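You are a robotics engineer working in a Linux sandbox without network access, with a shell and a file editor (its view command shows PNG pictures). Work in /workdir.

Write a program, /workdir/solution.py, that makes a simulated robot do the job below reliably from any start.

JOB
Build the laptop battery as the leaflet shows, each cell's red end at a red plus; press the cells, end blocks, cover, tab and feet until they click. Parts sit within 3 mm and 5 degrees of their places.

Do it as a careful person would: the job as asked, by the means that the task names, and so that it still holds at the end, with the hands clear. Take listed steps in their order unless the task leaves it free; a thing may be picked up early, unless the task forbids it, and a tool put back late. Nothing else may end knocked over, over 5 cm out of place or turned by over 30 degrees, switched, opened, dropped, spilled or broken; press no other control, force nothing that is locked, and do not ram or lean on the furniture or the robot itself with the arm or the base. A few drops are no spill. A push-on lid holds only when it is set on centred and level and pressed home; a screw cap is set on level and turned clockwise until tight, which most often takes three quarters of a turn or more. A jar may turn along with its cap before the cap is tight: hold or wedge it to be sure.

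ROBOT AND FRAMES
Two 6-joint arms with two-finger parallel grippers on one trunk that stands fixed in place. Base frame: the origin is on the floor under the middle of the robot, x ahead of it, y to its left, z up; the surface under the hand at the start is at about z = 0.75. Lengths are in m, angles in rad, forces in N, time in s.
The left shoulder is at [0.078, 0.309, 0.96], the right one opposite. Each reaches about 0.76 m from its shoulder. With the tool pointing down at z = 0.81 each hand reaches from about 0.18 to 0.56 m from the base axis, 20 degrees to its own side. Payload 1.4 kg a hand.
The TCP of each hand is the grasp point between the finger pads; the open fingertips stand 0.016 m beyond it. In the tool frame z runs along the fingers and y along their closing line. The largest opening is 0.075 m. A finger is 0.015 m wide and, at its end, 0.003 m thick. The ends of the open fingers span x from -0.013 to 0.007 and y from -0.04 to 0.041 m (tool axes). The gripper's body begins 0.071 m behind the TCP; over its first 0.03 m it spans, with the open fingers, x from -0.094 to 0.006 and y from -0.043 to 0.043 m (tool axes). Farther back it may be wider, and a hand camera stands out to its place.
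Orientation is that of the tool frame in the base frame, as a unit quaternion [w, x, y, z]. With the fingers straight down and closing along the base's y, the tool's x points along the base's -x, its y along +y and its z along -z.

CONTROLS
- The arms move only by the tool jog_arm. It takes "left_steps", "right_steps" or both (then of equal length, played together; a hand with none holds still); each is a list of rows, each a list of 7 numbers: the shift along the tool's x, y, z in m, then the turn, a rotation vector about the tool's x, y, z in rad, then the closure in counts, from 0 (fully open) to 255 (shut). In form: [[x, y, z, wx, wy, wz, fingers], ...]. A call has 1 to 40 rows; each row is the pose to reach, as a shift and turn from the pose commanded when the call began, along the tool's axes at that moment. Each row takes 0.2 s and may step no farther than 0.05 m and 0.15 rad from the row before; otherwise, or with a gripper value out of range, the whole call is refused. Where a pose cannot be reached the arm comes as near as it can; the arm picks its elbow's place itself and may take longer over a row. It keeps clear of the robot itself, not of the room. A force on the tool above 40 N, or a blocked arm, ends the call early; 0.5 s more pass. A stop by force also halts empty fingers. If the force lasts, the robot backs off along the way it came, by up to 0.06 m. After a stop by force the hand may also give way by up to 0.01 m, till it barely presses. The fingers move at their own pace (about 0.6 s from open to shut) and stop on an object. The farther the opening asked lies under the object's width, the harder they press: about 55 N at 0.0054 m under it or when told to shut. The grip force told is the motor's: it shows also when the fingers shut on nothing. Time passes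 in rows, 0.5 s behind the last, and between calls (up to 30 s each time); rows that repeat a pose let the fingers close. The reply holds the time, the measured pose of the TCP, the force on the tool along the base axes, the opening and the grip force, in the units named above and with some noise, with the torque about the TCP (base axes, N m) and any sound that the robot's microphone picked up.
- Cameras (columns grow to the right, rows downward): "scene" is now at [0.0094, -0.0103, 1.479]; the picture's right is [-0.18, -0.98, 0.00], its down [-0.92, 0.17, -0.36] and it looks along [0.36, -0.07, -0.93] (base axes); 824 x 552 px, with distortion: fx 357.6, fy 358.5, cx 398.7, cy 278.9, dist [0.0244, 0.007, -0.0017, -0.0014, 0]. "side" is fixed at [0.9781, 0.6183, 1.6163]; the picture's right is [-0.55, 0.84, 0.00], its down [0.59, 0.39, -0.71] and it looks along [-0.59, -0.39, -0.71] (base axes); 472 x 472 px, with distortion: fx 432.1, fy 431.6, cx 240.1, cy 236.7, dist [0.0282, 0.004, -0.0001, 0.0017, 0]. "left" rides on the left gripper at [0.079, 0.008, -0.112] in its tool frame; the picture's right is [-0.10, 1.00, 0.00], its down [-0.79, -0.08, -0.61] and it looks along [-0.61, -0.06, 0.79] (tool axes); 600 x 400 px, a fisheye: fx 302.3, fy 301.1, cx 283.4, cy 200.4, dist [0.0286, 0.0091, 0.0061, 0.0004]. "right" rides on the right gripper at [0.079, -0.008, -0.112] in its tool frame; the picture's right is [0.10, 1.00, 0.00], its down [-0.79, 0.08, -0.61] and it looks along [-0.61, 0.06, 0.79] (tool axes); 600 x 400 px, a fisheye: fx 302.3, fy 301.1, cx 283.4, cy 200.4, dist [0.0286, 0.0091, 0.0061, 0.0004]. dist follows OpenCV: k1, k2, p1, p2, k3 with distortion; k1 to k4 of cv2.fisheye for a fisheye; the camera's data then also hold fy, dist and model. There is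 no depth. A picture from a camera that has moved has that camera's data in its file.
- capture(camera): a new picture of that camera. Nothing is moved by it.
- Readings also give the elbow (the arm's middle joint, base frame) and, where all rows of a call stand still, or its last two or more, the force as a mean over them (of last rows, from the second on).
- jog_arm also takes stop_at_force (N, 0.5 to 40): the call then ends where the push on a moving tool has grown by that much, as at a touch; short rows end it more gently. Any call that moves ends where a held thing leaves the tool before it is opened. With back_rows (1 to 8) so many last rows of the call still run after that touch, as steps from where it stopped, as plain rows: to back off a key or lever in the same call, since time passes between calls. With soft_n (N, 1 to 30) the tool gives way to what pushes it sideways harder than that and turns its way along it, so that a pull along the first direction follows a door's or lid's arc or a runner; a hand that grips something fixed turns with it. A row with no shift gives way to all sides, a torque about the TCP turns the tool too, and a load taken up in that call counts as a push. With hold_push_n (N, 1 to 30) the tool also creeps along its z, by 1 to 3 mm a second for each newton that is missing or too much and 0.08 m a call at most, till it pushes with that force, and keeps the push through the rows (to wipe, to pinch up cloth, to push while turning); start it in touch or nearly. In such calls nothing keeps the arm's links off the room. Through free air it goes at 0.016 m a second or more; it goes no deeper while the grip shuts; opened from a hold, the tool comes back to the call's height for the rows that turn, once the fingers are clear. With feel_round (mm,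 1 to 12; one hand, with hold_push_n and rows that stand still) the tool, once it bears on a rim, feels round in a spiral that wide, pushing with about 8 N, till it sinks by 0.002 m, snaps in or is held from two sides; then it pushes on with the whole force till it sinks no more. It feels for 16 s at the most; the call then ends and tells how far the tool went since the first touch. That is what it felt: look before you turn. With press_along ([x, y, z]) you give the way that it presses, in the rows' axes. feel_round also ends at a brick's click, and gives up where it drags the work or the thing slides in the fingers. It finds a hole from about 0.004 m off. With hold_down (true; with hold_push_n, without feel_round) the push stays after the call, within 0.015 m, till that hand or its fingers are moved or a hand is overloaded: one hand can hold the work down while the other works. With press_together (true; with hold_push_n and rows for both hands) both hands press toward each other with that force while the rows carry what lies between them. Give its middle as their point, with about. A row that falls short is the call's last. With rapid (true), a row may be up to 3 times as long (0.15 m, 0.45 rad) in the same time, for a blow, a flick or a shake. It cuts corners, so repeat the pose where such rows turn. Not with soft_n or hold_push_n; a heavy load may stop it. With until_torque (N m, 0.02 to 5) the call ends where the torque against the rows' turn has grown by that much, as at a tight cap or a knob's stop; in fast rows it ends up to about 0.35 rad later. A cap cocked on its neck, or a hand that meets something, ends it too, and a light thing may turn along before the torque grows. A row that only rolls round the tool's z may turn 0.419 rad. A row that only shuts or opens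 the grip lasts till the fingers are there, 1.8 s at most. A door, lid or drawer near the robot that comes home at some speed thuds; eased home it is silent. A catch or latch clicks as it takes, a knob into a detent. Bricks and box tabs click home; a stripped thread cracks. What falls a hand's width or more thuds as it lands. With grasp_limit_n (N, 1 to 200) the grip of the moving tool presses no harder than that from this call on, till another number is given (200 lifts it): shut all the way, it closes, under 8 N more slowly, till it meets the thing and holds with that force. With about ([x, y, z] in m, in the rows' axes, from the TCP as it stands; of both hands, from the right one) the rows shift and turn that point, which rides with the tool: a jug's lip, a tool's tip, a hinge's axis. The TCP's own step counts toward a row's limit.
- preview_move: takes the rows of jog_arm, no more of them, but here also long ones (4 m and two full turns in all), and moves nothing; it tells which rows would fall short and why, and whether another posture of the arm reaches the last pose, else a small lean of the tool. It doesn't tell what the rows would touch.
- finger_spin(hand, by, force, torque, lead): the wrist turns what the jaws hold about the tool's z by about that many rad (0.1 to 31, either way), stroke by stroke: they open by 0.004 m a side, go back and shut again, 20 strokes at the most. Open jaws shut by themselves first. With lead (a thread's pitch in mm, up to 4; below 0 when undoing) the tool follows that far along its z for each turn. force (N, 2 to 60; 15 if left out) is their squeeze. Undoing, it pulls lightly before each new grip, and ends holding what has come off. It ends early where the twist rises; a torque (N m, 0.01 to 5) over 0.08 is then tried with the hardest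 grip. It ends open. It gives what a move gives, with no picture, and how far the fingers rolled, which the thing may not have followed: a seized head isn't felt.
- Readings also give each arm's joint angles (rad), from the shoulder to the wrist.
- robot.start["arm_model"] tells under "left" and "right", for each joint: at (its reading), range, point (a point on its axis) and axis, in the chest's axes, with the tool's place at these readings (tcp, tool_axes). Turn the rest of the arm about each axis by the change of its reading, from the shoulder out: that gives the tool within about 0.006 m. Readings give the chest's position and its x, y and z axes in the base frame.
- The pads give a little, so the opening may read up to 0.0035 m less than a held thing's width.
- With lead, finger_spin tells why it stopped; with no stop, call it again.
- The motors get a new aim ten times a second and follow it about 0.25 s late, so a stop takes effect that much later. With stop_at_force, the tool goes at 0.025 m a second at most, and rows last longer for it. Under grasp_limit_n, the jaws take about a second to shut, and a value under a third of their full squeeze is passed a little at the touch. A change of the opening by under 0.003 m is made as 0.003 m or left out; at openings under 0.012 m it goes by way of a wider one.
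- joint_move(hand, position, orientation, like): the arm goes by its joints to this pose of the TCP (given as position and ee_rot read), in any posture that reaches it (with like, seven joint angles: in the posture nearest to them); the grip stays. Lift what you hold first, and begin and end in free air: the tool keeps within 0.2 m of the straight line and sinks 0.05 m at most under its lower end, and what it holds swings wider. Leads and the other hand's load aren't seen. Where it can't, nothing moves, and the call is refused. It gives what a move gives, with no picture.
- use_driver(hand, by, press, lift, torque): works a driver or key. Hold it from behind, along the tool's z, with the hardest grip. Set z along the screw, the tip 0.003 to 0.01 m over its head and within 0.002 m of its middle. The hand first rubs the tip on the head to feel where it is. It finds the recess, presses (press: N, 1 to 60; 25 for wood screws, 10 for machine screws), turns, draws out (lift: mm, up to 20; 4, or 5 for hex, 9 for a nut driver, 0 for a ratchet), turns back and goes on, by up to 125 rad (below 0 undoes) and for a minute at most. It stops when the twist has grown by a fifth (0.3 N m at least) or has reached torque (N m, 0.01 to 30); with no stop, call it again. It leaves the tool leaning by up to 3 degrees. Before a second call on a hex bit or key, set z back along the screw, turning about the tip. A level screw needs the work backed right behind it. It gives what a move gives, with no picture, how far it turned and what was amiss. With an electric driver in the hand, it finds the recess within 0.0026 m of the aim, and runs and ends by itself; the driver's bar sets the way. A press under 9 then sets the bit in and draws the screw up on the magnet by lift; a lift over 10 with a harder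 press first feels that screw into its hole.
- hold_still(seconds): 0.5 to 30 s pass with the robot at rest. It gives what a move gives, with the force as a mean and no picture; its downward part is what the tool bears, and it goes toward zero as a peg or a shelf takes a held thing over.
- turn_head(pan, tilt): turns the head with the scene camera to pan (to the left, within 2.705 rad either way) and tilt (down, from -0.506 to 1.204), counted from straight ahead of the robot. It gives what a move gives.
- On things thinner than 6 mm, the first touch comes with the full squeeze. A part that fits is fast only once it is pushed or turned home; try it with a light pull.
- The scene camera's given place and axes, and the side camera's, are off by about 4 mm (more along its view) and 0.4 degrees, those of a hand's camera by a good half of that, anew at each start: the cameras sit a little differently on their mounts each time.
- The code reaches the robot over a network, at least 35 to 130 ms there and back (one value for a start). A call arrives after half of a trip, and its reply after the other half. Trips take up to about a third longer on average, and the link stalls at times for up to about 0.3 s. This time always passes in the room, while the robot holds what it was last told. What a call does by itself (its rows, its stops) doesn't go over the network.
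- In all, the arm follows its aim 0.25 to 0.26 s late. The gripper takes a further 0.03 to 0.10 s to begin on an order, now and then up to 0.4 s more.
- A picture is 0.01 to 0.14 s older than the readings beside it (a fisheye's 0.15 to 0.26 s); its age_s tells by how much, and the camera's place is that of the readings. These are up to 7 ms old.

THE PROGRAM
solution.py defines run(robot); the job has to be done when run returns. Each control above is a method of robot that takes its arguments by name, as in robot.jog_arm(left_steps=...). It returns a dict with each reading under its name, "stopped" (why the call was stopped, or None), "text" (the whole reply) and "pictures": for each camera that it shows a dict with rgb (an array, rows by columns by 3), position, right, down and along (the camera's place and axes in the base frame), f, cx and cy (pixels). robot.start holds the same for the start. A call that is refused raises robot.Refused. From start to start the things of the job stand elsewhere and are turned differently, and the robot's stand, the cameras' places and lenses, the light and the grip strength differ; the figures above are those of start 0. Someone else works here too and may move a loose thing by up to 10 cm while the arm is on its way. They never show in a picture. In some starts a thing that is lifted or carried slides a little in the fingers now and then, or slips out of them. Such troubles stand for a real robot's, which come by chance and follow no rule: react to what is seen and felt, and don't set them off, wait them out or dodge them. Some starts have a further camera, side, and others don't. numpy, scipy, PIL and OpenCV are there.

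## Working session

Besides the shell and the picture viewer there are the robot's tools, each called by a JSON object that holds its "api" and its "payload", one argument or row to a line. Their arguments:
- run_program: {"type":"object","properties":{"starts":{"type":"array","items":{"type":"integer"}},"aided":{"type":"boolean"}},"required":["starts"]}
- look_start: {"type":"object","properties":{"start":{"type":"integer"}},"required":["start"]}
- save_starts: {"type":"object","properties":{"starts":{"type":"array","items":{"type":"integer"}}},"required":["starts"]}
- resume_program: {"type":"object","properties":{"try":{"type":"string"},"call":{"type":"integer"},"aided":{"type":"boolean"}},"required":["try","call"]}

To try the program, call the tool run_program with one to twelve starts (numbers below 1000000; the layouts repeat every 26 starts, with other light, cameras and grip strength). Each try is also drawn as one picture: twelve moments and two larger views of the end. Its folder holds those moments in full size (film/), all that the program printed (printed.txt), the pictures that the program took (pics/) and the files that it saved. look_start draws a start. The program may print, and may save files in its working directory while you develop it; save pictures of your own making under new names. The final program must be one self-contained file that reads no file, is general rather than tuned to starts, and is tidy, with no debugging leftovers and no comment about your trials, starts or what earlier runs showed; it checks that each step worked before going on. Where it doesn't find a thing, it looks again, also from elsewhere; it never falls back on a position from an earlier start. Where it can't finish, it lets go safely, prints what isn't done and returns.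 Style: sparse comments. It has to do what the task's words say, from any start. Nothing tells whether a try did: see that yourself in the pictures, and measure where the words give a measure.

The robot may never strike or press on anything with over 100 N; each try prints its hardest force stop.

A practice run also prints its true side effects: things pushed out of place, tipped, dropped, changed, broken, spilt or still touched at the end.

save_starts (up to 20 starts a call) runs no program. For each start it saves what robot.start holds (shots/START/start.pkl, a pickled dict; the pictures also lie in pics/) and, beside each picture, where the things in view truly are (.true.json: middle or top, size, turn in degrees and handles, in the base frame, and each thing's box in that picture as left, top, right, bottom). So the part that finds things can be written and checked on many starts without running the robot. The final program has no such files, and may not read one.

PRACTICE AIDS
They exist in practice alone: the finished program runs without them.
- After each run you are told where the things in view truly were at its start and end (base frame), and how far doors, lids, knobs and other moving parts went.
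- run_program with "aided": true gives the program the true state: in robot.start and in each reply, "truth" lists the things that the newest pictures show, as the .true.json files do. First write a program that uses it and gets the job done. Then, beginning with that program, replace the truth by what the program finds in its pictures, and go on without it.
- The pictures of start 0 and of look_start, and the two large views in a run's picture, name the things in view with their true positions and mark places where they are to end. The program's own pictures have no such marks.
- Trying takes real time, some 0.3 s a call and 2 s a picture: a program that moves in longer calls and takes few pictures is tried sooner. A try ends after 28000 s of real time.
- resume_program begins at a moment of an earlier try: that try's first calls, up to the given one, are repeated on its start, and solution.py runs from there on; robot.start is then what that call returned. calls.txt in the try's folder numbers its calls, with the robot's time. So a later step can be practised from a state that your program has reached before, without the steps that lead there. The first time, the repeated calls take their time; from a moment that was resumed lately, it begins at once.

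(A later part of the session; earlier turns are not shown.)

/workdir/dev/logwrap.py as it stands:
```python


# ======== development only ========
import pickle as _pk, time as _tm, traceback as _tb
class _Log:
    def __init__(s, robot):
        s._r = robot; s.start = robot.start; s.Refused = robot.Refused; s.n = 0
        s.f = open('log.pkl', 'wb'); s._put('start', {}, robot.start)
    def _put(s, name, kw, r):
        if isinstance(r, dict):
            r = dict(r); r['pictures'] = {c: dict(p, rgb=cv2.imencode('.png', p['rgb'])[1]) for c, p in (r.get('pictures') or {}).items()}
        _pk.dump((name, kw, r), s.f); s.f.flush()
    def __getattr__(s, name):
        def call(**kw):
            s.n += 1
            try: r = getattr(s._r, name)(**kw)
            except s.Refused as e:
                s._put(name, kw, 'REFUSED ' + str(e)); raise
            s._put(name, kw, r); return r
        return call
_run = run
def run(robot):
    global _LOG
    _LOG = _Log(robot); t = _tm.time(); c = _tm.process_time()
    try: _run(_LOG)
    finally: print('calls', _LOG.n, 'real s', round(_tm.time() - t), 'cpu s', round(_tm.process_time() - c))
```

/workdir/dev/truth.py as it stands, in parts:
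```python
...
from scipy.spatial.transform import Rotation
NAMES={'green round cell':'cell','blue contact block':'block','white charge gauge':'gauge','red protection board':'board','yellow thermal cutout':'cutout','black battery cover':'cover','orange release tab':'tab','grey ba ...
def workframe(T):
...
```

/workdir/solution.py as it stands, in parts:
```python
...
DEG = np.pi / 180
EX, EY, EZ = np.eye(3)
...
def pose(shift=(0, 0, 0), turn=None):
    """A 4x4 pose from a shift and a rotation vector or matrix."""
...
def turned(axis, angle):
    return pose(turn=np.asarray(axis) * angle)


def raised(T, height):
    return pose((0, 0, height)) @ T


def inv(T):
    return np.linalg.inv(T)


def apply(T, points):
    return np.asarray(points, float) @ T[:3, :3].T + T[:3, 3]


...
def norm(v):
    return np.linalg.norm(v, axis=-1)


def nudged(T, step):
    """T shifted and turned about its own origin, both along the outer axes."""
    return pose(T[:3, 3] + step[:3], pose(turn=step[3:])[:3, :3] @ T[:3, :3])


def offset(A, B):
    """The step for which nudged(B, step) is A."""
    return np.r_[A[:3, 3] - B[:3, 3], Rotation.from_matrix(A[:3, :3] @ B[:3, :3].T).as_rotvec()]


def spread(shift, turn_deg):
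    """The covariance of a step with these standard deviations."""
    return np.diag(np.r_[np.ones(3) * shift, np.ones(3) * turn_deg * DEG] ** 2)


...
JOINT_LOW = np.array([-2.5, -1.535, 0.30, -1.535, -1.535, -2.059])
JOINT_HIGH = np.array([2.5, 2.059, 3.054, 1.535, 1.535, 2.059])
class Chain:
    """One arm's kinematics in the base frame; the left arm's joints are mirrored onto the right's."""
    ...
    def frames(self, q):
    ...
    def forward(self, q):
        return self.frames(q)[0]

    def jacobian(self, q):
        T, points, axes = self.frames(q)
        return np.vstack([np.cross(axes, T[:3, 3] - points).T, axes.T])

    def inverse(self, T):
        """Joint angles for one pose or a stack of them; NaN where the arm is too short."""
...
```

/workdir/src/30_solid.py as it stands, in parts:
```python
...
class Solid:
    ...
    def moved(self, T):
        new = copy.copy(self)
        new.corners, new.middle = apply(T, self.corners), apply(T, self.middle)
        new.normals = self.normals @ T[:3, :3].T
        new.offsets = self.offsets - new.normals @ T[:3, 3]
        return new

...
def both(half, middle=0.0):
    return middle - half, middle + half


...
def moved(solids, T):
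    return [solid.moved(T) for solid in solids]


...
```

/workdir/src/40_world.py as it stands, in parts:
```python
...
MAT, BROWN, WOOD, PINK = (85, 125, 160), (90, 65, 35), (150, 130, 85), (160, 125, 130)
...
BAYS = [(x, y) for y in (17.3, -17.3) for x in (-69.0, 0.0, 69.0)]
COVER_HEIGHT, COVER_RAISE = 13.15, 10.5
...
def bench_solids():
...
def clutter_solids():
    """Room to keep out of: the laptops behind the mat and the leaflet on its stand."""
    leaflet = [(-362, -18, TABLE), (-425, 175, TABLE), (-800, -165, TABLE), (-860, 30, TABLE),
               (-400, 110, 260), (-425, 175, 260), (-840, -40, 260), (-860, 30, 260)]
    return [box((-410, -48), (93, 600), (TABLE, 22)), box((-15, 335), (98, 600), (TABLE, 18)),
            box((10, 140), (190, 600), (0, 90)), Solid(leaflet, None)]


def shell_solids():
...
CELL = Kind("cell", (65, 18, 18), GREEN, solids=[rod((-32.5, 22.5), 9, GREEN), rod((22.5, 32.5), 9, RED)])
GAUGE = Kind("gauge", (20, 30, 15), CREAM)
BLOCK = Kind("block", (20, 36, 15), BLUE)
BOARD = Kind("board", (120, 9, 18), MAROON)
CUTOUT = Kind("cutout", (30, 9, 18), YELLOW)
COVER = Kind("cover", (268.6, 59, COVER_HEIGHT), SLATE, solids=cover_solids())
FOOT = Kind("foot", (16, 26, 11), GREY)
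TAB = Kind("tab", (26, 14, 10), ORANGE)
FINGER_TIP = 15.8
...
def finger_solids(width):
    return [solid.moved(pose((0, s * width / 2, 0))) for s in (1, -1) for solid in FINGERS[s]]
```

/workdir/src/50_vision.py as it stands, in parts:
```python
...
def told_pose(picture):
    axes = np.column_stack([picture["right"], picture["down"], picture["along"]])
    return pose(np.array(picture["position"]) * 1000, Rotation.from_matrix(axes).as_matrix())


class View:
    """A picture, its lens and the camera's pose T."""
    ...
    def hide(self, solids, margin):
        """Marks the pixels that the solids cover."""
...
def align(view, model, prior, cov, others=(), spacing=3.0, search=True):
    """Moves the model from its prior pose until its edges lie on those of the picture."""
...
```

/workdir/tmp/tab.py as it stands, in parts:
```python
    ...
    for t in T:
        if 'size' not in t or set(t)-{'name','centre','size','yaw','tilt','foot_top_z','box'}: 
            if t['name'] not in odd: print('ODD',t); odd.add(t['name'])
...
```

View /workdir/tmp/a.png

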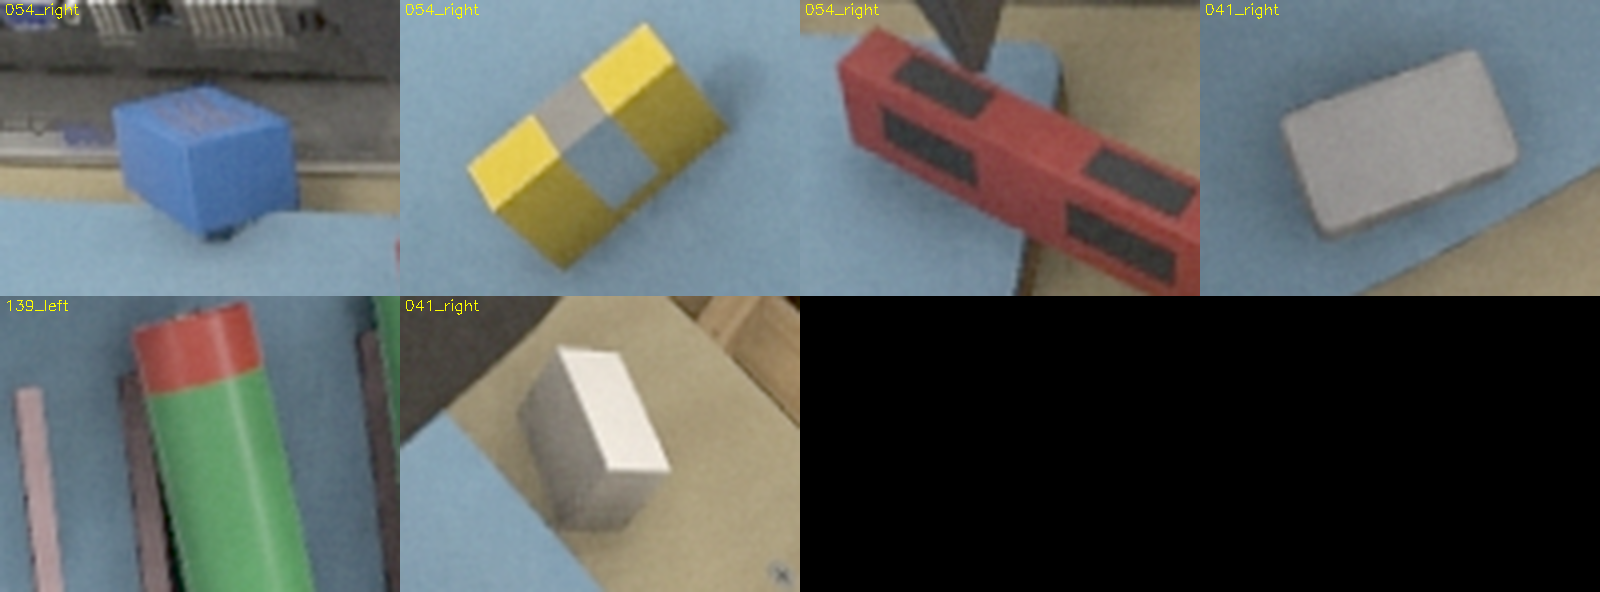

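```bash
cd /workdir && cat >> src/40_world.py <<'E'
def hand_solids(width):
    """Fingers, gripper body, motor, and camera."""
    return finger_solids(width) + [box((-94, 7), both(max(45, width / 2 + 26)), (-100, -53)),
                                   box((-76, -12), both(32), (-200, -100)), box((58, 104), both(27), (-142, -98))]


class Body:
    """Something rigid on the bench: its pose T and the covariance of that pose."""

    def __init__(self, model, T, cov):
        self.model, self.T, self.cov = model, T, cov

    @property
    def solids(self):
        return moved(self.model, self.T)


E
cat > src/60_arm.py <<'E'
# ---------------------------------------------------------------- the arms

STIFFNESS = np.array([80.0, 80, 80, 10, 10, 10])
DRAG, DRAG_PER_LOAD = np.array([7, 8, 7, 10, 11.5, 12.5]) / 1000, np.array([0, 1.8, 1.3, 6, 6, 0]) / 1000
OPEN = 75.0


class Trouble(Exception):
    """A step did not go as planned."""


def weight_torques(chain, q):
    T, points, axes = chain.frames(q)
    middles = np.array([points[0], points[1:3].mean(0), points[2:4].mean(0), points[3:5].mean(0),
                        *apply(T, [(-44, 0, -140), (-25, 0, -88)])])
    weights = np.array([0, 1.3, 1.0, 0.45, 0.35, 0.58]) * 9.81e-3
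    moments = np.array([weights[j:] @ (middles[j:] - points[j]) for j in range(6)])
    return moments[:, 0] * axes[:, 1] - moments[:, 1] * axes[:, 0]


def lever(start, end):
    """Turns a step of a rigid thing at one point into its step at another."""
    L = np.eye(6)
    L[:3, 3:] = np.cross(end - start, np.eye(3))
    return L


class Calibration:
    """A Kalman filter for how the true tool pose follows from the joint readings.

    Its rows of six: the arm's stand, joint zeros, sag, backlash, the tool's seat, and two passing errors.
    """
    PRIOR = np.array([[9, 9, 4, 0.008, 0.008, 0.008], [0.015, 0.015, 0.015, 0.03, 0.03, 0.035],
                      [0, 0.0004, 0.001, 0.003, 0.003, 0], [0.001, 0, 0, 0.0015, 0.0015, 0.0015],
                      [0.6, 0.4, 0.6, 0.004, 0.004, 0.004]])
    PASSING = np.array([[0.002, 0.001, 0.001, 0.002, 0.002, 0.004], [0.4, 0.4, 0.4, 0.001, 0.001, 0.001]])

    def __init__(self, chain, bench_pose):
        self.chain, self.stand = chain, inv(bench_pose) @ pose(chain.root)
        self.x = np.zeros((7, 6))
        self.x[2:4] = np.array([[0, 0.8, 0.5, 9, 3, 0], [2, 0, 0, 1, 1, 3]]) / 1000
        self.P = np.diag(np.vstack([self.PRIOR, self.PASSING]).ravel() ** 2)

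    @property
    def base(self):
        return nudged(self.stand, self.x[0]) @ pose(-self.chain.root)

    @property
    def seat(self):
        return nudged(np.eye(4), self.x[4] + self.x[6])

    def factors(self, q, heading):
        load = weight_torques(self.chain, q)
        return np.array([np.ones(6), load, np.tanh(load / 0.03 - 2 * heading), np.zeros(6), np.ones(6)])

    def bend(self, q, heading):
        return np.sum(self.x[1:6] * self.factors(q, heading), 0)

    def tool(self, q, heading):
        return self.base @ self.chain.forward(q + self.bend(q, heading)) @ self.seat

    def rough_joints(self, T):
        return self.chain.inverse(inv(self.base) @ T @ inv(self.seat)) - self.x[1]

    def joints(self, T, heading):
        q = self.rough_joints(T)
        return q + self.x[1] - self.bend(q, heading) if np.all(np.isfinite(q)) else q

    def sensitivity(self, q, heading):
        T = self.tool(q, heading)
        by_joint = np.kron(np.eye(2), self.stand[:3, :3]) @ self.chain.jacobian(q + self.x[1])
        blocks = [lever(self.stand[:3, 3], T[:3, 3])] + [by_joint * f for f in self.factors(q, heading)]
        blocks[4] = np.kron(np.eye(2), T[:3, :3])
        return np.hstack(blocks + [blocks[4]])

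    def fade(self, keep):
        """Lets the passing errors decay to this share."""
        scale = np.r_[np.ones(30), np.full(12, keep)]
        self.x[5:] *= keep
        self.P = self.P * np.outer(scale, scale)
        self.P += np.diag(np.r_[self.PRIOR.ravel() * 0.02, self.PASSING.ravel()] ** 2) * (1 - keep ** 2)


class Arm:
    """Moves one hand in the work frame, leading each joint by what its friction holds back."""

    def __init__(self, robot, side):
        self.robot, self.side, self.chain = robot, side, Chain(side)
        self.calibration, self.heard = None, []
        self.heading, self.trim = np.zeros(6), np.zeros((3, 6))
        self.take(robot.start)
        self.command, self.in_step, self.seen_at = self.q, False, self.q
        self.opening = OPEN
        self.mount = inv(self.read_pose) @ told_pose(robot.start["pictures"][side])

    def take(self, reply):
        w, x, y, z = reply[self.side + "_ee_rot"]
        self.read_pose = pose(np.array(reply[self.side + "_position"]) * 1000, Rotation.from_quat([x, y, z, w]).as_matrix())
        q = self.chain.joints(reply[self.side + "_joint angles"])
        J = self.chain.jacobian(q)[:3]
        miss = self.read_pose[:3, 3] - self.chain.forward(q)[:3, 3]
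        self.q = q + J.T @ np.linalg.solve(J @ J.T + 1e4 * np.eye(3), miss)
        self.width = reply[self.side + "_grip_width"] * 1000
        self.force = np.array(reply[self.side + "_ft_force"])
        self.reply = reply
        self.heard += [line for line in reply.get("text", "").splitlines() if line.startswith("heard")]

    @property
    def tool(self):
        return self.calibration.tool(self.q, self.heading)

    def joints_for(self, T, heading=None):
        q = self.calibration.joints(T, self.heading if heading is None else heading)
        if not np.all((q > JOINT_LOW) & (q < JOINT_HIGH)):
            raise Trouble(f"the {self.side} hand cannot reach")
        return q

    def lead(self, q, heading):
        drag = DRAG + DRAG_PER_LOAD * np.abs(weight_torques(self.chain, q))
        return heading * drag + self.trim[heading.astype(int), range(6)]

    def swing(self, q):
        """A joint move, which also makes the commanded pose known."""
        T = self.chain.forward(q)
        self.take(self.robot.joint_move(hand=self.side, position=(T[:3, 3] / 1000).tolist(),
                                        orientation=np.roll(Rotation.from_matrix(T[:3, :3]).as_quat(), 1).tolist()))
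        self.command, self.in_step = q, not self.reply["stopped"]

    def send(self, commands, **options):
        """Plays joint commands, a row each, with more rows where a step is too long."""
        rows = [self.command]
        for q in np.clip(commands, JOINT_LOW, JOINT_HIGH):
            step = offset(self.chain.forward(q), self.chain.forward(rows[-1]))
            rows += list(np.linspace(rows[-1], q, 2 + int(max(norm(step[:3]) / 45, norm(step[3:]) / 0.14)))[1:])
        for first in range(1, len(rows), 40):
            back = inv(self.chain.forward(self.command))
            steps = [offset(back @ self.chain.forward(q), np.eye(4)) / (1000, 1000, 1000, 1, 1, 1) for q in rows[first:first + 40]]
            counts = float(np.clip(255 * (1 - self.opening / OPEN), 0, 255))
            self.take(self.robot.jog_arm(**{self.side + "_steps": [[*s.tolist(), counts] for s in steps]}, **options))
            self.command = rows[first:first + 40][-1]
            if self.reply["stopped"] or "out of reach" in self.reply["text"]:
                self.command, self.in_step = self.q, False
                raise Trouble(f"the {self.side} arm stopped short: {self.reply['stopped'] or 'out of reach'}")

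    def follow(self, legs, rest=2, learn=True):
        """Goes through (joint readings, mm per row) legs and learns from where the last one ends."""
        commands, start, run = [], self.q, np.zeros(6)
        for end, pace in legs:
            step = offset(self.chain.forward(end), self.chain.forward(start))
            count = 1 + int(max(norm(step[:3]), 300 * norm(step[3:]), 300 * np.abs(end - start).max()) / pace)
            heading = np.where(np.abs(end - start) > 0.0015, np.sign(end - start), self.heading)
            run, self.heading = run * (heading == self.heading) + np.abs(end - start), heading
            commands += list(np.linspace(start + self.lead(start, heading), end + self.lead(end, heading), count + 1)[1:])
            start = end
        self.send(commands + commands[-1:] * rest)
        if learn and rest and pace < 10:
            self.trim[self.heading.astype(int), range(6)] += 0.5 * np.clip(start - self.q, -0.01, 0.01) * (run > 0.012)

    def go(self, T, pace=40.0, rest=2):
        """A joint-space move that eases in over its last stretch."""
        end = self.joints_for(T)
        way = max(norm(T[:3, 3] - self.tool[:3, 3]), 300 * np.abs(end - self.q).max(), 1)
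        legs = [(end + (self.q - end) * left / way, min(pace, fast)) for left, fast in ((32, 40), (12, 20)) if way > left + 3]
        self.follow(legs + [(end, min(pace, 4.5))], rest)

    def settle(self, T, heading, run_up=0.022):
        """Comes to the pose slowly with every joint sliding, so that none sticks short of it."""
        end = self.joints_for(T, heading)
        self.follow([(end - heading * run_up, 15), (end - heading * run_up, 15), (end, 1.5)])

    def grip(self, opening, **options):
        self.opening = opening
        self.send([self.command] * 2, **options)

    def picture(self):
        view = View(self.robot.capture(camera=self.side)["pictures"][self.side], self.mount)
        view.hide(hand_solids(self.width)[:5], 3)
        self.calibration.fade(0.9 * np.exp(-norm(self.q - self.seen_at) / 0.3))
        self.seen_at, view.T = self.q, self.tool @ self.mount
        return view

    def fit_mount(self, view):
        """Finds where the camera sits from the outline of the fingers."""
        bare = copy.copy(view)
        bare.T, bare.hidden = self.mount, np.zeros_like(view.hidden)
        backdrop = box(both(2000), both(2000), (300, 310), MAT)
        fit = align(bare, finger_solids(self.width), np.eye(4), spread(1.5, 0.2), [backdrop], 2.5)
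        return inv(fit.T) @ self.mount, fit.score

    def register(self, view, body, others, least=0.3, spacing=3.0):
        """Fits a body to the picture and shares the correction between the body and the calibration."""
        filter_ = self.calibration
        H = lever(self.tool[:3, 3], body.T[:3, 3]) @ filter_.sensitivity(self.q, self.heading)
        S = H @ filter_.P @ H.T + body.cov + spread(0.12, 0.04)
        fit = align(view, body.model, body.T, S, others, spacing)
        if fit.score > least:
            gain = np.linalg.inv(S)
            pull, learnt = gain @ offset(fit.T, body.T), gain @ (S - fit.cov) @ gain
            filter_.x -= (filter_.P @ H.T @ pull).reshape(-1, 6)
            filter_.P -= filter_.P @ H.T @ learnt @ H @ filter_.P
            body.T, body.cov = nudged(body.T, body.cov @ pull), body.cov - body.cov @ learnt @ body.cov
            view.T = self.tool @ self.mount
        return fit


E
cat > dev/x_base.py <<'E'
np.set_printoptions(suppress=True,precision=2,linewidth=200)
NAMES={'green round cell':CELL,'blue contact block':BLOCK,'white charge gauge':GAUGE,'red protection board':BOARD,'yellow thermal cutout':CUTOUT,'black battery cover':COVER,'orange release tab':TAB,'grey battery foot':FOOT}
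DOWN=turned(EZ,np.pi/2)@turned(EY,np.pi)
def fmt(T): return np.r_[T[:3,3],Rotation.from_matrix(T[:3,:3]).as_euler('xyz',degrees=True)]
def sd(s): return s/[1,1,1,DEG,DEG,DEG]
class X:
    def __init__(s,robot):
        s.robot=robot; s.L=Arm(robot,'left'); s.R=Arm(robot,'right'); T=robot.start['truth']
        sh=[t for t in T if 'shell' in t['name']][0]
        s.M=pose(np.r_[np.array(sh['centre'][:2])*1000,760],EZ*sh['yaw']*DEG); s.yaw=sh['yaw']
        s.bench=Body(bench_solids(),np.eye(4),np.zeros((6,6))); s.shell=Body(shell_solids(),np.eye(4),spread(np.array([.5,.5,0]),np.array([0,0,.2])))
        s.parts=[]
        for t in T:
            if t['name'] in NAMES:
                b=Body(NAMES[t['name']].solids,inv(s.M)@pose(np.array(t['centre'])*1000,EZ*t['yaw']*DEG),spread(np.array([2,2,.5]),np.array([.5,.5,2]))); b.kind=NAMES[t['name']]; b.held=None
                if b.kind is COVER: b.T[2,3]=COVER_HEIGHT/2
                s.parts.append(b)
        for A in (s.L,s.R):
            A.calibration=Calibration(A.chain,s.M); A.park=A.chain.inverse(pose((200,-430*A.chain.sign,960))@turned(EY,np.pi)); A.swing(A.park)
    def truth(s,A,kind,near):
        out=[]
        for t in A.reply['truth']:
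            if NAMES.get(t['name']) is kind:
                c=apply(inv(s.M),np.array(t['centre'])*1000); out.append((norm(c-near),c.round(1).tolist(),t['yaw']-s.yaw,t['tilt'],t['foot_top_z']))
        return min(out)[1:] if out else None
    def others(s,b):
        return [x for o in [s.bench,s.shell]+s.parts if o is not b for x in o.solids]+clutter_solids()
    def look(s,A,part=None,tag=''):
        v=A.picture(); out=[]
        for p in s.parts:
            if p.held is not None: p.T=A.tool@p.held
        T0=A.tool
        s.shell.cov=s.shell.cov+spread(np.array([.3,.3,0]),np.array([0,0,.1]))
        for b in (s.bench,s.shell):
            f=A.register(v,b,s.others(b),spacing=4); out.append((round(f.score,2),f.count))
        if part is not None and part.held is None:
            part.cov=part.cov+spread(np.array([1,1,.1]),np.array([.2,.2,1.5]))
            f=A.register(v,part,s.others(part),spacing=2); out.append((round(f.score,2),f.count))
        elif part is not None:
            Rm=np.kron(np.eye(2),A.tool[:3,:3])
            f=align(v,part.model,A.tool@part.held,Rm@spread(np.array([.8,.4,.4]),np.array([.5,1.5,.5]))@Rm.T,s.others(part),2)
            part.T=f.T; part.held=inv(A.tool)@f.T; out.append((round(f.score,2),f.count))
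        print(_LOG.n,'look',tag,' '.join(f'{a}/{b}' for a,b in out),'corr',sd(offset(A.tool,T0)),'part',part and fmt(inv(s.shell.T)@part.T),flush=True)
        return v
    def calibrate(s,A):
        g=A.chain.sign
        for k,(x,y,z,yaw,lean) in enumerate(((190*g,-70,75,10*g,-10),(170*g,-40,55,60*g,0),(110*g,-30,55,-20*g,10))):
            A.go(pose((x,y,z),EZ*yaw*DEG)@DOWN@turned(EY,-lean*DEG))
            if k==0:
                A.mount,sc=A.fit_mount(A.picture()); print('mount',sc)
            s.look(A,tag='cal')
        print(A.calibration.x*1000,A.trim*1000)
    def heading(s,A,T):
        q=A.joints_for(T); d=np.sign(q-A.joints_for(raised(T,10))); d[1]=1; return d
    def pick(s,A,p,G,w):
        A.opening=min(w+16,75)
        A.go(raised(A.tool,max(0,60-A.tool[2,3])),rest=0)
        A.go(raised(p.T@G,35)); s.look(A,p,'over')
        A.go(raised(p.T@G,10),4); s.look(A,p,'near')
        A.go(p.T@G,2); print('grasp err',sd(offset(A.tool,p.T@G)))
        A.grip(0,grasp_limit_n=25); A.send([A.command]*2); s.look(A,p,'closed')
        p.held=inv(A.tool)@p.T; print('width',A.width,'held',sd(offset(p.held,inv(G))))
        A.go(raised(A.tool,45),20)
    def hover(s,A,p,S,tol=.4,n=4):
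        A.go(raised(s.shell.T@S,20)@inv(p.held)); s.look(A,p,'above')
        for k in range(n):
            T=s.shell.T@S@inv(p.held); A.settle(T,s.heading(A,T)); s.look(A,p,'settle')
            e=sd(offset(p.T,s.shell.T@S)); print('   err',e)
            if np.abs(e[:2]).max()<tol: break
    def push(s,A,forces):
        q0=A.q.copy(); J=A.chain.jacobian(q0); tip=lever(np.zeros(3),A.chain.forward(q0)[:3,2]*FINGER_TIP)@J; A.heard.clear(); T0=A.tool
        for F in forces:
            tau=-tip[2]/1000*F; c=q0+tau/STIFFNESS+A.lead(q0,np.array([0,1.,0,0,0,0]))
            A.send(list(np.linspace(A.command,c,4)[1:])); print('   push',F,A.force,sd(offset(A.tool,T0)),'tipz',round(apply(A.tool,(0,0,FINGER_TIP))[2],1),A.heard)
            if A.heard: break
        A.send(list(np.linspace(A.command,A.q,3)[1:]))
    def press(s,A,p,top,forces=(4,8,12,16,20,25,30)):
        R=A.tool[:3,:3]; T=pose(top,R)@pose((0,0,-FINGER_TIP))
        A.go(raised(T,20),10,rest=0); A.grip(0); s.look(A,p,'released'); print('   truth',s.truth(A,p.kind,p.T[:3,3]))
        A.go(raised(T,2),3); s.push(A,forces); A.opening=40; A.go(raised(T,25),10); p.cov=p.cov+spread(1.5,3); s.look(A,p,'pressed'); A.grip(40); print('   truth',s.truth(A,p.kind,p.T[:3,3]))
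    def put(s,A,p,S,rim,w,drop=1):
        s.hover(A,p,raised(S,rim+drop))
        A.heard.clear(); A.grip(w+8); p.held=None; print('   released',A.heard); p.T=raised(S,1.5); p.cov=spread(2,5)
E
cat > tmp/exp1.py <<'E'
def run(robot):
    x=X(robot); R=x.R; L=x.L
    x.calibrate(R)
    by=lambda k:[p for p in x.parts if p.kind is k]
    p=by(GAUGE)[0]; G=pose((0,0,7.5-7+FINGER_TIP))@turned(EZ,np.pi/2)@DOWN
    x.pick(R,p,G,30); S=pose((-115.45,0,10.5)); x.put(R,p,S,11,30); x.press(R,p,(-115.45,0,18))
    p=by(TAB)[0]; G=pose((0,0,5-6+FINGER_TIP))@DOWN; c=by(COVER)[0]
    x.pick(R,p,G,26); R.go(pose((0,-85,60))@DOWN); x.look(R,c,'cover'); S=inv(x.shell.T)@c.T@pose((0,13.1,COVER_HEIGHT/2+5)); x.put(R,p,S,2,26,2); x.press(R,p,apply(S,(0,0,5)))
    R.go(raised(R.tool,50)); R.follow([(R.park,40)])
    x.calibrate(L)
    cells=[p for p in by(CELL) if p.T[0,0]>0]
    for p,(u,v),d in zip(cells,(BAYS[0],BAYS[1],BAYS[3]),(0,1.2,2.2)):
        G=pose((0,0,-3.5+FINGER_TIP))@turned(EZ,-np.pi/2)@DOWN
        x.pick(L,p,G,18); S=pose((u+d,v,12)); x.put(L,p,S,10,18); x.press(L,p,(u,v,21))
    _pk.dump({k:(A.calibration.x,A.calibration.P,A.mount,A.trim) for k,A in (('L',L),('R',R))},open('state.pkl','wb'))
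E
cat src/[1-6]*.py dev/x_base.py tmp/exp1.py dev/logwrap.py > solution.py; python3 -c "
import runpy;runpy.run_path('solution.py')"
```

```text
(no output)
```

{"api": "run_program", "payload": {
  "starts": [5],
  "aided": true
}}

```text
start 5: the program crashed; ended at 31 s after 19 calls; force stops 0; side effects: pack gauge is still touched; picture: runs/009_start5/film.png
truly, at the start (base frame, m): red protection board middle [0.478, -0.289, 0.769], turned -88.0 degrees; yellow thermal cutout middle [0.284, -0.038, 0.754], turned 44.0 degrees; green round cell middle [0.349, 0.224, 0.769], turned -90.0 degrees; green round cell middle [0.349, 0.128, 0.769], turned 90.0 degrees; green round cell middle [0.407, 0.224, 0.769], turned 90.0 degrees; green round cell middle [0.407, 0.128, 0.769], turned -90.0 degrees; green round cell middle [0.465, 0.224, 0.769], turned -90.0 degrees; green round cell middle [0.465, 0.128, 0.769], turned -90.0 degrees; blue contact block middle [0.301, -0.382, 0.765], turned 163.0 degrees; white charge gauge middle [0.405, -0.394, 0.757], turned -80.0 degrees; black battery cover middle [0.349, -0.054, 0.768], turned -90.0 degrees; orange release tab middle [0.336, -0.262, 0.765], turned -91.0 degrees; grey battery foot middle [0.502, -0.413, 0.755], turned 66.0 degrees; grey battery foot middle [0.289, -0.201, 0.755], turned 178.0 degrees; battery mat board middle [0.407, -0.054, 0.758], turned -90.0 degrees; grey battery shell middle [0.447, -0.054, 0.768], turned -90.0 degrees
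truly, at the end (base frame, m): red protection board middle [0.478, -0.289, 0.769], turned -88.0 degrees; yellow thermal cutout middle [0.284, -0.038, 0.754], turned 44.0 degrees; green round cell middle [0.349, 0.224, 0.769], turned -90.0 degrees; green round cell middle [0.349, 0.128, 0.769], turned 90.0 degrees; green round cell middle [0.407, 0.224, 0.769], turned 90.0 degrees; green round cell middle [0.407, 0.128, 0.769], turned -90.0 degrees; green round cell middle [0.465, 0.224, 0.769], turned -90.0 degrees; green round cell middle [0.465, 0.128, 0.769], turned -90.0 degrees; blue contact block middle [0.301, -0.382, 0.765], turned 163.0 degrees; white charge gauge middle [0.404, -0.394, 0.8], turned -80.0 degrees; black battery cover middle [0.349, -0.054, 0.768], turned -90.0 degrees; orange release tab middle [0.336, -0.262, 0.765], turned -91.0 degrees; grey battery foot middle [0.502, -0.413, 0.755], turned 66.0 degrees; grey battery foot middle [0.289, -0.201, 0.755], turned 178.0 degrees; copper heat sink middle [0.612, -0.288, 0.766], turned -92.0 degrees; front right heat sink screw middle [0.587, -0.292, 0.77], turned to 0.0 degrees (shut 0.0, open 2320.0)
truly, parts that move: top key slides from 0 (shut) to 2 (open) mm: -0 at the start, -0 to -0 on the way, -0 at the end; fan wheel turns from 0 (shut) to 360 (open) degrees: -0 at the start, -0 to -0 on the way, -0 at the end; front right heat sink screw turns from 0 (shut) to 2320 (open) degrees: 0 at the start, 0 to 0 on the way, 0 at the end
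mount 0.3293231531738272
5 look cal 0.57/478 0.66/382 corr [ 0.42  2.37  3.44  1.09  0.52 -0.45] part None
7 look cal 0.63/314 0.64/253 corr [ 1.41 -0.68 -0.53 -0.13 -0.2   0.26] part None
9 look cal 0.67/142 0.77/1076 corr [-0.21 -0.78 -0.22  0.   -0.22  0.01] part None
[[ 1467.68 -1136.47   584.5      4.5     -2.56    -0.58]
 [   -1.54    -5.3     -0.73    -6.65    -6.53     1.88]
 [    0.       0.76     0.54     9.64     2.9      0.  ]
 [    2.01     0.       0.       1.45     0.02     2.54]
 [  195.67    31.28  -110.02    -0.81    -2.13    -0.11]
 [    0.63     0.05     0.15     0.37     0.4      0.3 ]
 [  107.67    14.19   -14.29     0.13    -0.13     0.02]] [[ 0.    0.    0.    0.    0.    0.  ]
 [-1.11 -0.41 -2.45  0.   -0.96 -2.26]
 [ 0.   -1.53 -4.49  1.34  0.   -0.91]]
12 look over 0.5/274 0.0/0 0.55/129 corr [-1.83  0.83 -0.44  0.15  0.34  0.21] part [339.77 -40.79  -3.04   0.02  -0.1   10.23]
14 look near 0.48/223 0.0/0 0.65/115 corr [-0.94  0.59  0.57  0.12  0.15  0.13] part [339.77 -40.88  -3.15   0.04  -0.24  10.29]
grasp err [ 0.11 -0.41 -0.97 -0.31  0.17  0.19]
18 look closed 0.48/225 0.0/0 0.46/94 corr [ 0.09 -0.11 -0.2  -0.05  0.08 -0.03] part [340.07 -41.71  -3.09   0.02  -0.27  10.54]
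width 29.3 held [-0.85 -0.43 -2.01  0.21  0.05 -0.27]
calls 19 real s 26 cpu s 1
Traceback (most recent call last):
  File "solution.py", line 822, in run
    try: _run(_LOG)
         ~~~~^^^^^^
  File "solution.py", line 788, in run
    x.pick(R,p,G,30); S=pose((-115.45,0,10.5)); x.put(R,p,S,11,30); x.press(R,p,(-115.45,0,18))
                                                ~~~~~^^^^^^^^^^^^^
  File "solution.py", line 781, in put
    s.hover(A,p,raised(S,rim+drop))
    ~~~~~~~^^^^^^^^^^^^^^^^^^^^^^^^
  File "solution.py", line 764, in hover
    A.go(raised(s.shell.T@S,20)@inv(p.held)); s.look(A,p,'above')
    ~~~~^^^^^^^^^^^^^^^^^^^^^^^^^^^^^^^^^^^^
  File "solution.py", line 655, in go
    end = self.joints_for(T)
  File "solution.py", line 609, in joints_for
    raise Trouble(f"the {self.side} hand cannot reach")
<run_path>.Trouble: the right hand cannot reach
```

```bash
cd /workdir && sed -i 's/G=pose((0,0,7.5-7+FINGER_TIP))@turned(EZ,np.pi\/2)@DOWN/G=pose((0,0,7.5-6))@turned(EZ,np.pi\/2)@DOWN@turned(EY,-20*DEG)@pose((0,0,-FINGER_TIP))/' tmp/exp1.py && sed -i 's/G=pose((0,0,-3.5+FINGER_TIP))@turned(EZ,-np.pi\/2)@DOWN/G=pose((0,0,-3.5))@turned(EZ,-np.pi\/2)@DOWN@turned(EY,-15*DEG)@pose((0,0,-FINGER_TIP))/; s/BAYS\[0\],BAYS\[1\],BAYS\[3\]/BAYS[0],BAYS[4],BAYS[3]/' tmp/exp1.py && cat src/[1-6]*.py dev/x_base.py tmp/exp1.py dev/logwrap.py > solution.py
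```

```text
(no output)
```

{"api": "run_program", "payload": {
  "starts": [5],
  "aided": true
}}

```text
start 5: the program crashed; ended at 16 s after 10 calls; force stops 0; side effects: none; picture: runs/010_start5/film.png
truly, at the start (base frame, m): red protection board middle [0.478, -0.289, 0.769], turned -88.0 degrees; yellow thermal cutout middle [0.284, -0.038, 0.754], turned 44.0 degrees; green round cell middle [0.349, 0.224, 0.769], turned -90.0 degrees; green round cell middle [0.349, 0.128, 0.769], turned 90.0 degrees; green round cell middle [0.407, 0.224, 0.769], turned 90.0 degrees; green round cell middle [0.407, 0.128, 0.769], turned -90.0 degrees; green round cell middle [0.465, 0.224, 0.769], turned -90.0 degrees; green round cell middle [0.465, 0.128, 0.769], turned -90.0 degrees; blue contact block middle [0.301, -0.382, 0.765], turned 163.0 degrees; white charge gauge middle [0.405, -0.394, 0.757], turned -80.0 degrees; black battery cover middle [0.349, -0.054, 0.768], turned -90.0 degrees; orange release tab middle [0.336, -0.262, 0.765], turned -91.0 degrees; grey battery foot middle [0.502, -0.413, 0.755], turned 66.0 degrees; grey battery foot middle [0.289, -0.201, 0.755], turned 178.0 degrees; battery mat board middle [0.407, -0.054, 0.758], turned -90.0 degrees; grey battery shell middle [0.447, -0.054, 0.768], turned -90.0 degrees
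truly, at the end (base frame, m): red protection board middle [0.478, -0.289, 0.769], turned -88.0 degrees; yellow thermal cutout middle [0.284, -0.038, 0.754], turned 44.0 degrees; green round cell middle [0.349, 0.224, 0.769], turned -90.0 degrees; green round cell middle [0.349, 0.128, 0.769], turned 90.0 degrees; green round cell middle [0.407, 0.224, 0.769], turned 90.0 degrees; green round cell middle [0.407, 0.128, 0.769], turned -90.0 degrees; green round cell middle [0.465, 0.224, 0.769], turned -90.0 degrees; green round cell middle [0.465, 0.128, 0.769], turned -90.0 degrees; blue contact block middle [0.301, -0.382, 0.765], turned 163.0 degrees; white charge gauge middle [0.405, -0.394, 0.757], turned -80.0 degrees; black battery cover middle [0.349, -0.054, 0.768], turned -90.0 degrees; orange release tab middle [0.336, -0.262, 0.765], turned -91.0 degrees; grey battery foot middle [0.502, -0.413, 0.755], turned 66.0 degrees; grey battery foot middle [0.289, -0.201, 0.755], turned 178.0 degrees; grey battery shell middle [0.447, -0.054, 0.768], turned -90.0 degrees; battery mat board middle [0.407, -0.054, 0.758], turned -90.0 degrees
truly, parts that move: top key slides from 0 (shut) to 2 (open) mm: -0 at the start, -0 to -0 on the way, -0 at the end
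mount 0.3333287565614501
5 look cal 0.54/455 0.67/376 corr [ 0.63  2.47  3.23  1.07  0.43 -0.45] part None
7 look cal 0.61/317 0.63/245 corr [ 1.02 -0.8  -0.61 -0.16 -0.17  0.33] part None
9 look cal 0.71/157 0.77/1079 corr [-0.32 -0.7  -0.39 -0.01 -0.18 -0.01] part None
[[1781.84 -951.35  394.28    4.25   -3.39   -0.3 ]
 [  -0.55   -5.     -1.32   -6.11   -6.34    2.97]
 [   0.      0.76    0.54    9.58    2.92    0.  ]
 [   2.      0.      0.      1.34    0.23    2.45]
 [ 186.31   34.26  -99.39   -0.92   -1.93   -0.11]
 [   0.6     0.15    0.18    0.27    0.27    0.54]
 [ 101.7    26.93   35.95    0.11   -0.1     0.03]] [[ 0.    0.    0.    0.    0.    0.  ]
 [-0.48 -0.81 -2.72  0.   -0.8  -1.55]
 [ 0.   -0.03 -2.96  1.4   0.   -0.63]]
calls 10 real s 13 cpu s 1
Traceback (most recent call last):
  File "solution.py", line 822, in run
    try: _run(_LOG)
         ~~~~^^^^^^
  File "solution.py", line 788, in run
    x.pick(R,p,G,30); S=pose((-115.45,0,10.5)); x.put(R,p,S,11,30); x.press(R,p,(-115.45,0,18))
    ~~~~~~^^^^^^^^^^
  File "solution.py", line 757, in pick
    A.go(raised(p.T@G,35)); s.look(A,p,'over')
    ~~~~^^^^^^^^^^^^^^^^^^
  File "solution.py", line 655, in go
    end = self.joints_for(T)
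  File "solution.py", line 609, in joints_for
    raise Trouble(f"the {self.side} hand cannot reach")
<run_path>.Trouble: the right hand cannot reach
```

```bash
cd /workdir && cat >> dev/x_base.py <<'E'
    def ok(s,A,T):
        q=A.calibration.rough_joints(T); return np.all((q>JOINT_LOW+[0,.1,.3,.12,.1,.1])&(q<JOINT_HIGH-.1))
    def grasp(s,A,p,S,tipz,yaws,flips=(0,180),leans=(0,-10,10,20,30,35),dx=0):
        for lean in leans:
            for yaw in yaws:
                for f in flips:
                    G=pose((dx,0,tipz))@turned(EZ,yaw*DEG)@DOWN@turned(EY,-lean*DEG)@pose((0,0,-FINGER_TIP)); S2=S@turned(EZ,f*DEG)
                    if all(s.ok(A,raised(T@G,h)) for T in (p.T,S2) for h in (0,45)): print('grasp',p.kind.name,lean,yaw,f); return G,S2
E
cat > tmp/exp1.py <<'E'
def run(robot):
    x=X(robot); R=x.R; L=x.L
    x.calibrate(R)
    by=lambda k:[p for p in x.parts if p.kind is k]
    p=by(GAUGE)[0]; G,S=x.grasp(R,p,pose((-115.45,0,10.5)),1.5,(90,-90))
    x.pick(R,p,G,30); x.put(R,p,S,11,30); x.press(R,p,(-115.45,0,18))
    p=by(TAB)[0]; c=by(COVER)[0]; G,S=x.grasp(R,p,c.T@pose((0,13.1,COVER_HEIGHT/2+5)),-1,(0,180),(0,))
    x.pick(R,p,G,26); R.go(pose((0,-85,60))@DOWN); x.look(R,c,'cover'); S=inv(x.shell.T)@c.T@pose((0,13.1,COVER_HEIGHT/2+5)); x.put(R,p,S,2,26,2); x.press(R,p,apply(S,(0,0,5)))
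    R.go(raised(R.tool,50)); R.follow([(R.park,40)])
    x.calibrate(L)
    cells=[p for p in by(CELL) if p.T[0,0]>0]
    for p,(u,v),d in zip(cells,(BAYS[0],BAYS[4],BAYS[3]),(0,1.2,2.2)):
        G,S=x.grasp(L,p,pose((u+d,v,12)),-3.5,(-90,),(0,))
        x.pick(L,p,G,18); x.put(L,p,S,10,18); x.press(L,p,(u,v,21))
E
cat src/[1-6]*.py dev/x_base.py tmp/exp1.py dev/logwrap.py > solution.py
```

```text
(no output)
```

{"api": "run_program", "payload": {
  "starts": [5],
  "aided": true
}}

```text
start 5: the program crashed; ended at 197 s after 117 calls; force stops 1, the hardest at 40 N; side effects: pack cell0 is still touched; picture: runs/011_start5/film.png
truly, at the start (base frame, m): red protection board middle [0.478, -0.289, 0.769], turned -88.0 degrees; yellow thermal cutout middle [0.284, -0.038, 0.754], turned 44.0 degrees; green round cell middle [0.349, 0.224, 0.769], turned -90.0 degrees; green round cell middle [0.349, 0.128, 0.769], turned 90.0 degrees; green round cell middle [0.407, 0.224, 0.769], turned 90.0 degrees; green round cell middle [0.407, 0.128, 0.769], turned -90.0 degrees; green round cell middle [0.465, 0.224, 0.769], turned -90.0 degrees; green round cell middle [0.465, 0.128, 0.769], turned -90.0 degrees; blue contact block middle [0.301, -0.382, 0.765], turned 163.0 degrees; white charge gauge middle [0.405, -0.394, 0.757], turned -80.0 degrees; black battery cover middle [0.349, -0.054, 0.768], turned -90.0 degrees; orange release tab middle [0.336, -0.262, 0.765], turned -91.0 degrees; grey battery foot middle [0.502, -0.413, 0.755], turned 66.0 degrees; grey battery foot middle [0.289, -0.201, 0.755], turned 178.0 degrees; battery mat board middle [0.407, -0.054, 0.758], turned -90.0 degrees; grey battery shell middle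 [0.447, -0.054, 0.768], turned -90.0 degrees
truly, at the end (base frame, m): red protection board middle [0.478, -0.289, 0.769], turned -88.0 degrees; yellow thermal cutout middle [0.284, -0.038, 0.754], turned 44.0 degrees; green round cell middle [0.464, 0.016, 0.772], turned -91.0 degrees; green round cell middle [0.349, 0.128, 0.769], turned 90.0 degrees; green round cell middle [0.407, 0.224, 0.769], turned 90.0 degrees; green round cell middle [0.407, 0.128, 0.769], turned -90.0 degrees; green round cell middle [0.465, 0.224, 0.769], turned -90.0 degrees; green round cell middle [0.465, 0.128, 0.769], turned -90.0 degrees; blue contact block middle [0.301, -0.382, 0.764], turned 163.0 degrees; white charge gauge middle [0.447, 0.062, 0.774], turned 89.0 degrees; black battery cover middle [0.349, -0.054, 0.768], turned -90.0 degrees; orange release tab middle [0.362, -0.054, 0.778], turned -90.0 degrees; grey battery foot middle [0.502, -0.413, 0.755], turned 66.0 degrees; grey battery foot middle [0.289, -0.201, 0.755], turned 178.0 degrees; grey battery shell middle [0.446, -0.053, 0.768], turned -90.0 degrees; battery mat board middle [0.407, -0.054, 0.758], turned -90.0 degrees
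truly, parts that move: top key slides from 0 (shut) to 2 (open) mm: -0 at the start, -0 to -0 on the way, -0 at the end; fan wheel turns from 0 (shut) to 360 (open) degrees: -0 at the start, -0 to -0 on the way, -0 at the end; front right heat sink screw turns from 0 (shut) to 2320 (open) degrees: 0 at the start, 0 to 0 on the way, 0 at the end; f one key slides from 0 (shut) to 2 (open) mm: -0 at the start, -0 to -0 on the way, -0 at the end; power button slides from 0 (shut) to 1 (open) mm: -0 at the start, -0 to -0 on the way, -0 at the end; f six key slides from 0 (shut) to 2 (open) mm: -0 at the start, -0 to -0 on the way, -0 at the end; f five key slides from 0 (shut) to 2 (open) mm: -0 at the start, -0 to -0 on the way, -0 at the end; louder button slides from 0 (shut) to 1 (open) mm: -0 at the start, -0 to -0 on the way, -0 at the end
] part [-70.93  17.55  42.77  -0.13   0.37   0.26]
103 look settle 0.56/253 0.6/416 0.32/131 corr [ 0.06  0.49  0.81  0.09 -0.03  0.01] part [-70.19  15.66  22.09  -0.13   0.06   0.07]
   err [-1.19 -1.64 -0.91 -0.13  0.06  0.07]
105 look settle 0.54/265 0.6/416 0.37/117 corr [ 0.2   0.18  0.23  0.03 -0.03 -0.04] part [-69.61  14.91  18.84  -0.26   0.79  -0.19]
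   err [-0.61 -2.39 -4.16 -0.26  0.79 -0.19]
107 look settle 0.55/258 0.59/437 0.32/133 corr [-0.24 -0.03  0.18  0.    0.03 -0.02] part [-69.34  16.95  23.74   0.11   0.12   0.02]
   err [-0.34 -0.35  0.74  0.11  0.12  0.02]
   released []
111 look released 0.5/220 0.52/462 0.33/133 corr [-0.22 -0.37 -0.95 -0.07  0.09 -0.02] part [-69.72  16.34  13.21  -0.67  -0.78  -0.26]
   truth ([-70.0, 17.0, 19.0], 0.0, 2, [0.769, 0.789])
   push 4 [-3.   1.1  5.4] [-1.28 -0.1  -1.84 -0.18  0.17 -0.01] tipz 25.8 []
   push 8 [-4.1  2.7  8.1] [-2.31 -1.2  -5.7  -0.54  0.56 -0.03] tipz 21.9 []
   push 12 [-5.8  5.  12.3] [-2.1  -1.65 -6.39 -0.75  0.57 -0.04] tipz 21.2 []
   push 16 [ 4.2 -3.7 18.7] [-2.19 -1.95 -7.16 -0.88  0.65  0.07] tipz 20.4 []
calls 117 real s 229 cpu s 5
Traceback (most recent call last):
  File "solution.py", line 829, in run
    try: _run(_LOG)
         ~~~~^^^^^^
  File "solution.py", line 804, in run
    x.pick(L,p,G,18); x.put(L,p,S,10,18); x.press(L,p,(u,v,21))
                                          ~~~~~~~^^^^^^^^^^^^^^
  File "solution.py", line 779, in press
    A.go(raised(T,2),3); s.push(A,forces); A.opening=40; A.go(raised(T,25),10); p.cov=p.cov+spread(1.5,3); s.look(A,p,'pressed'); A.grip(40); print('   truth',s.truth(A,p.kind,p.T[:3,3]))
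                         ~~~~~~^^^^^^^^^^
  File "solution.py", line 773, in push
    A.send(list(np.linspace(A.command,c,4)[1:])); print('   push',F,A.force,sd(offset(A.tool,T0)),'tipz',round(apply(A.tool,(0,0,FINGER_TIP))[2],1),A.heard)
    ~~~~~~^^^^^^^^^^^^^^^^^^^^^^^^^^^^^^^^^^^^^^
  File "solution.py", line 637, in send
    raise Trouble(f"the {self.side} arm stopped short: {self.reply['stopped'] or 'out of reach'}")
<run_path>.Trouble: the left arm stopped short: stopped in row 3 (left hand): the force on the tool passed its limit at 40 N (the readings are from after the stop); the commanded pose is now the measured one
```

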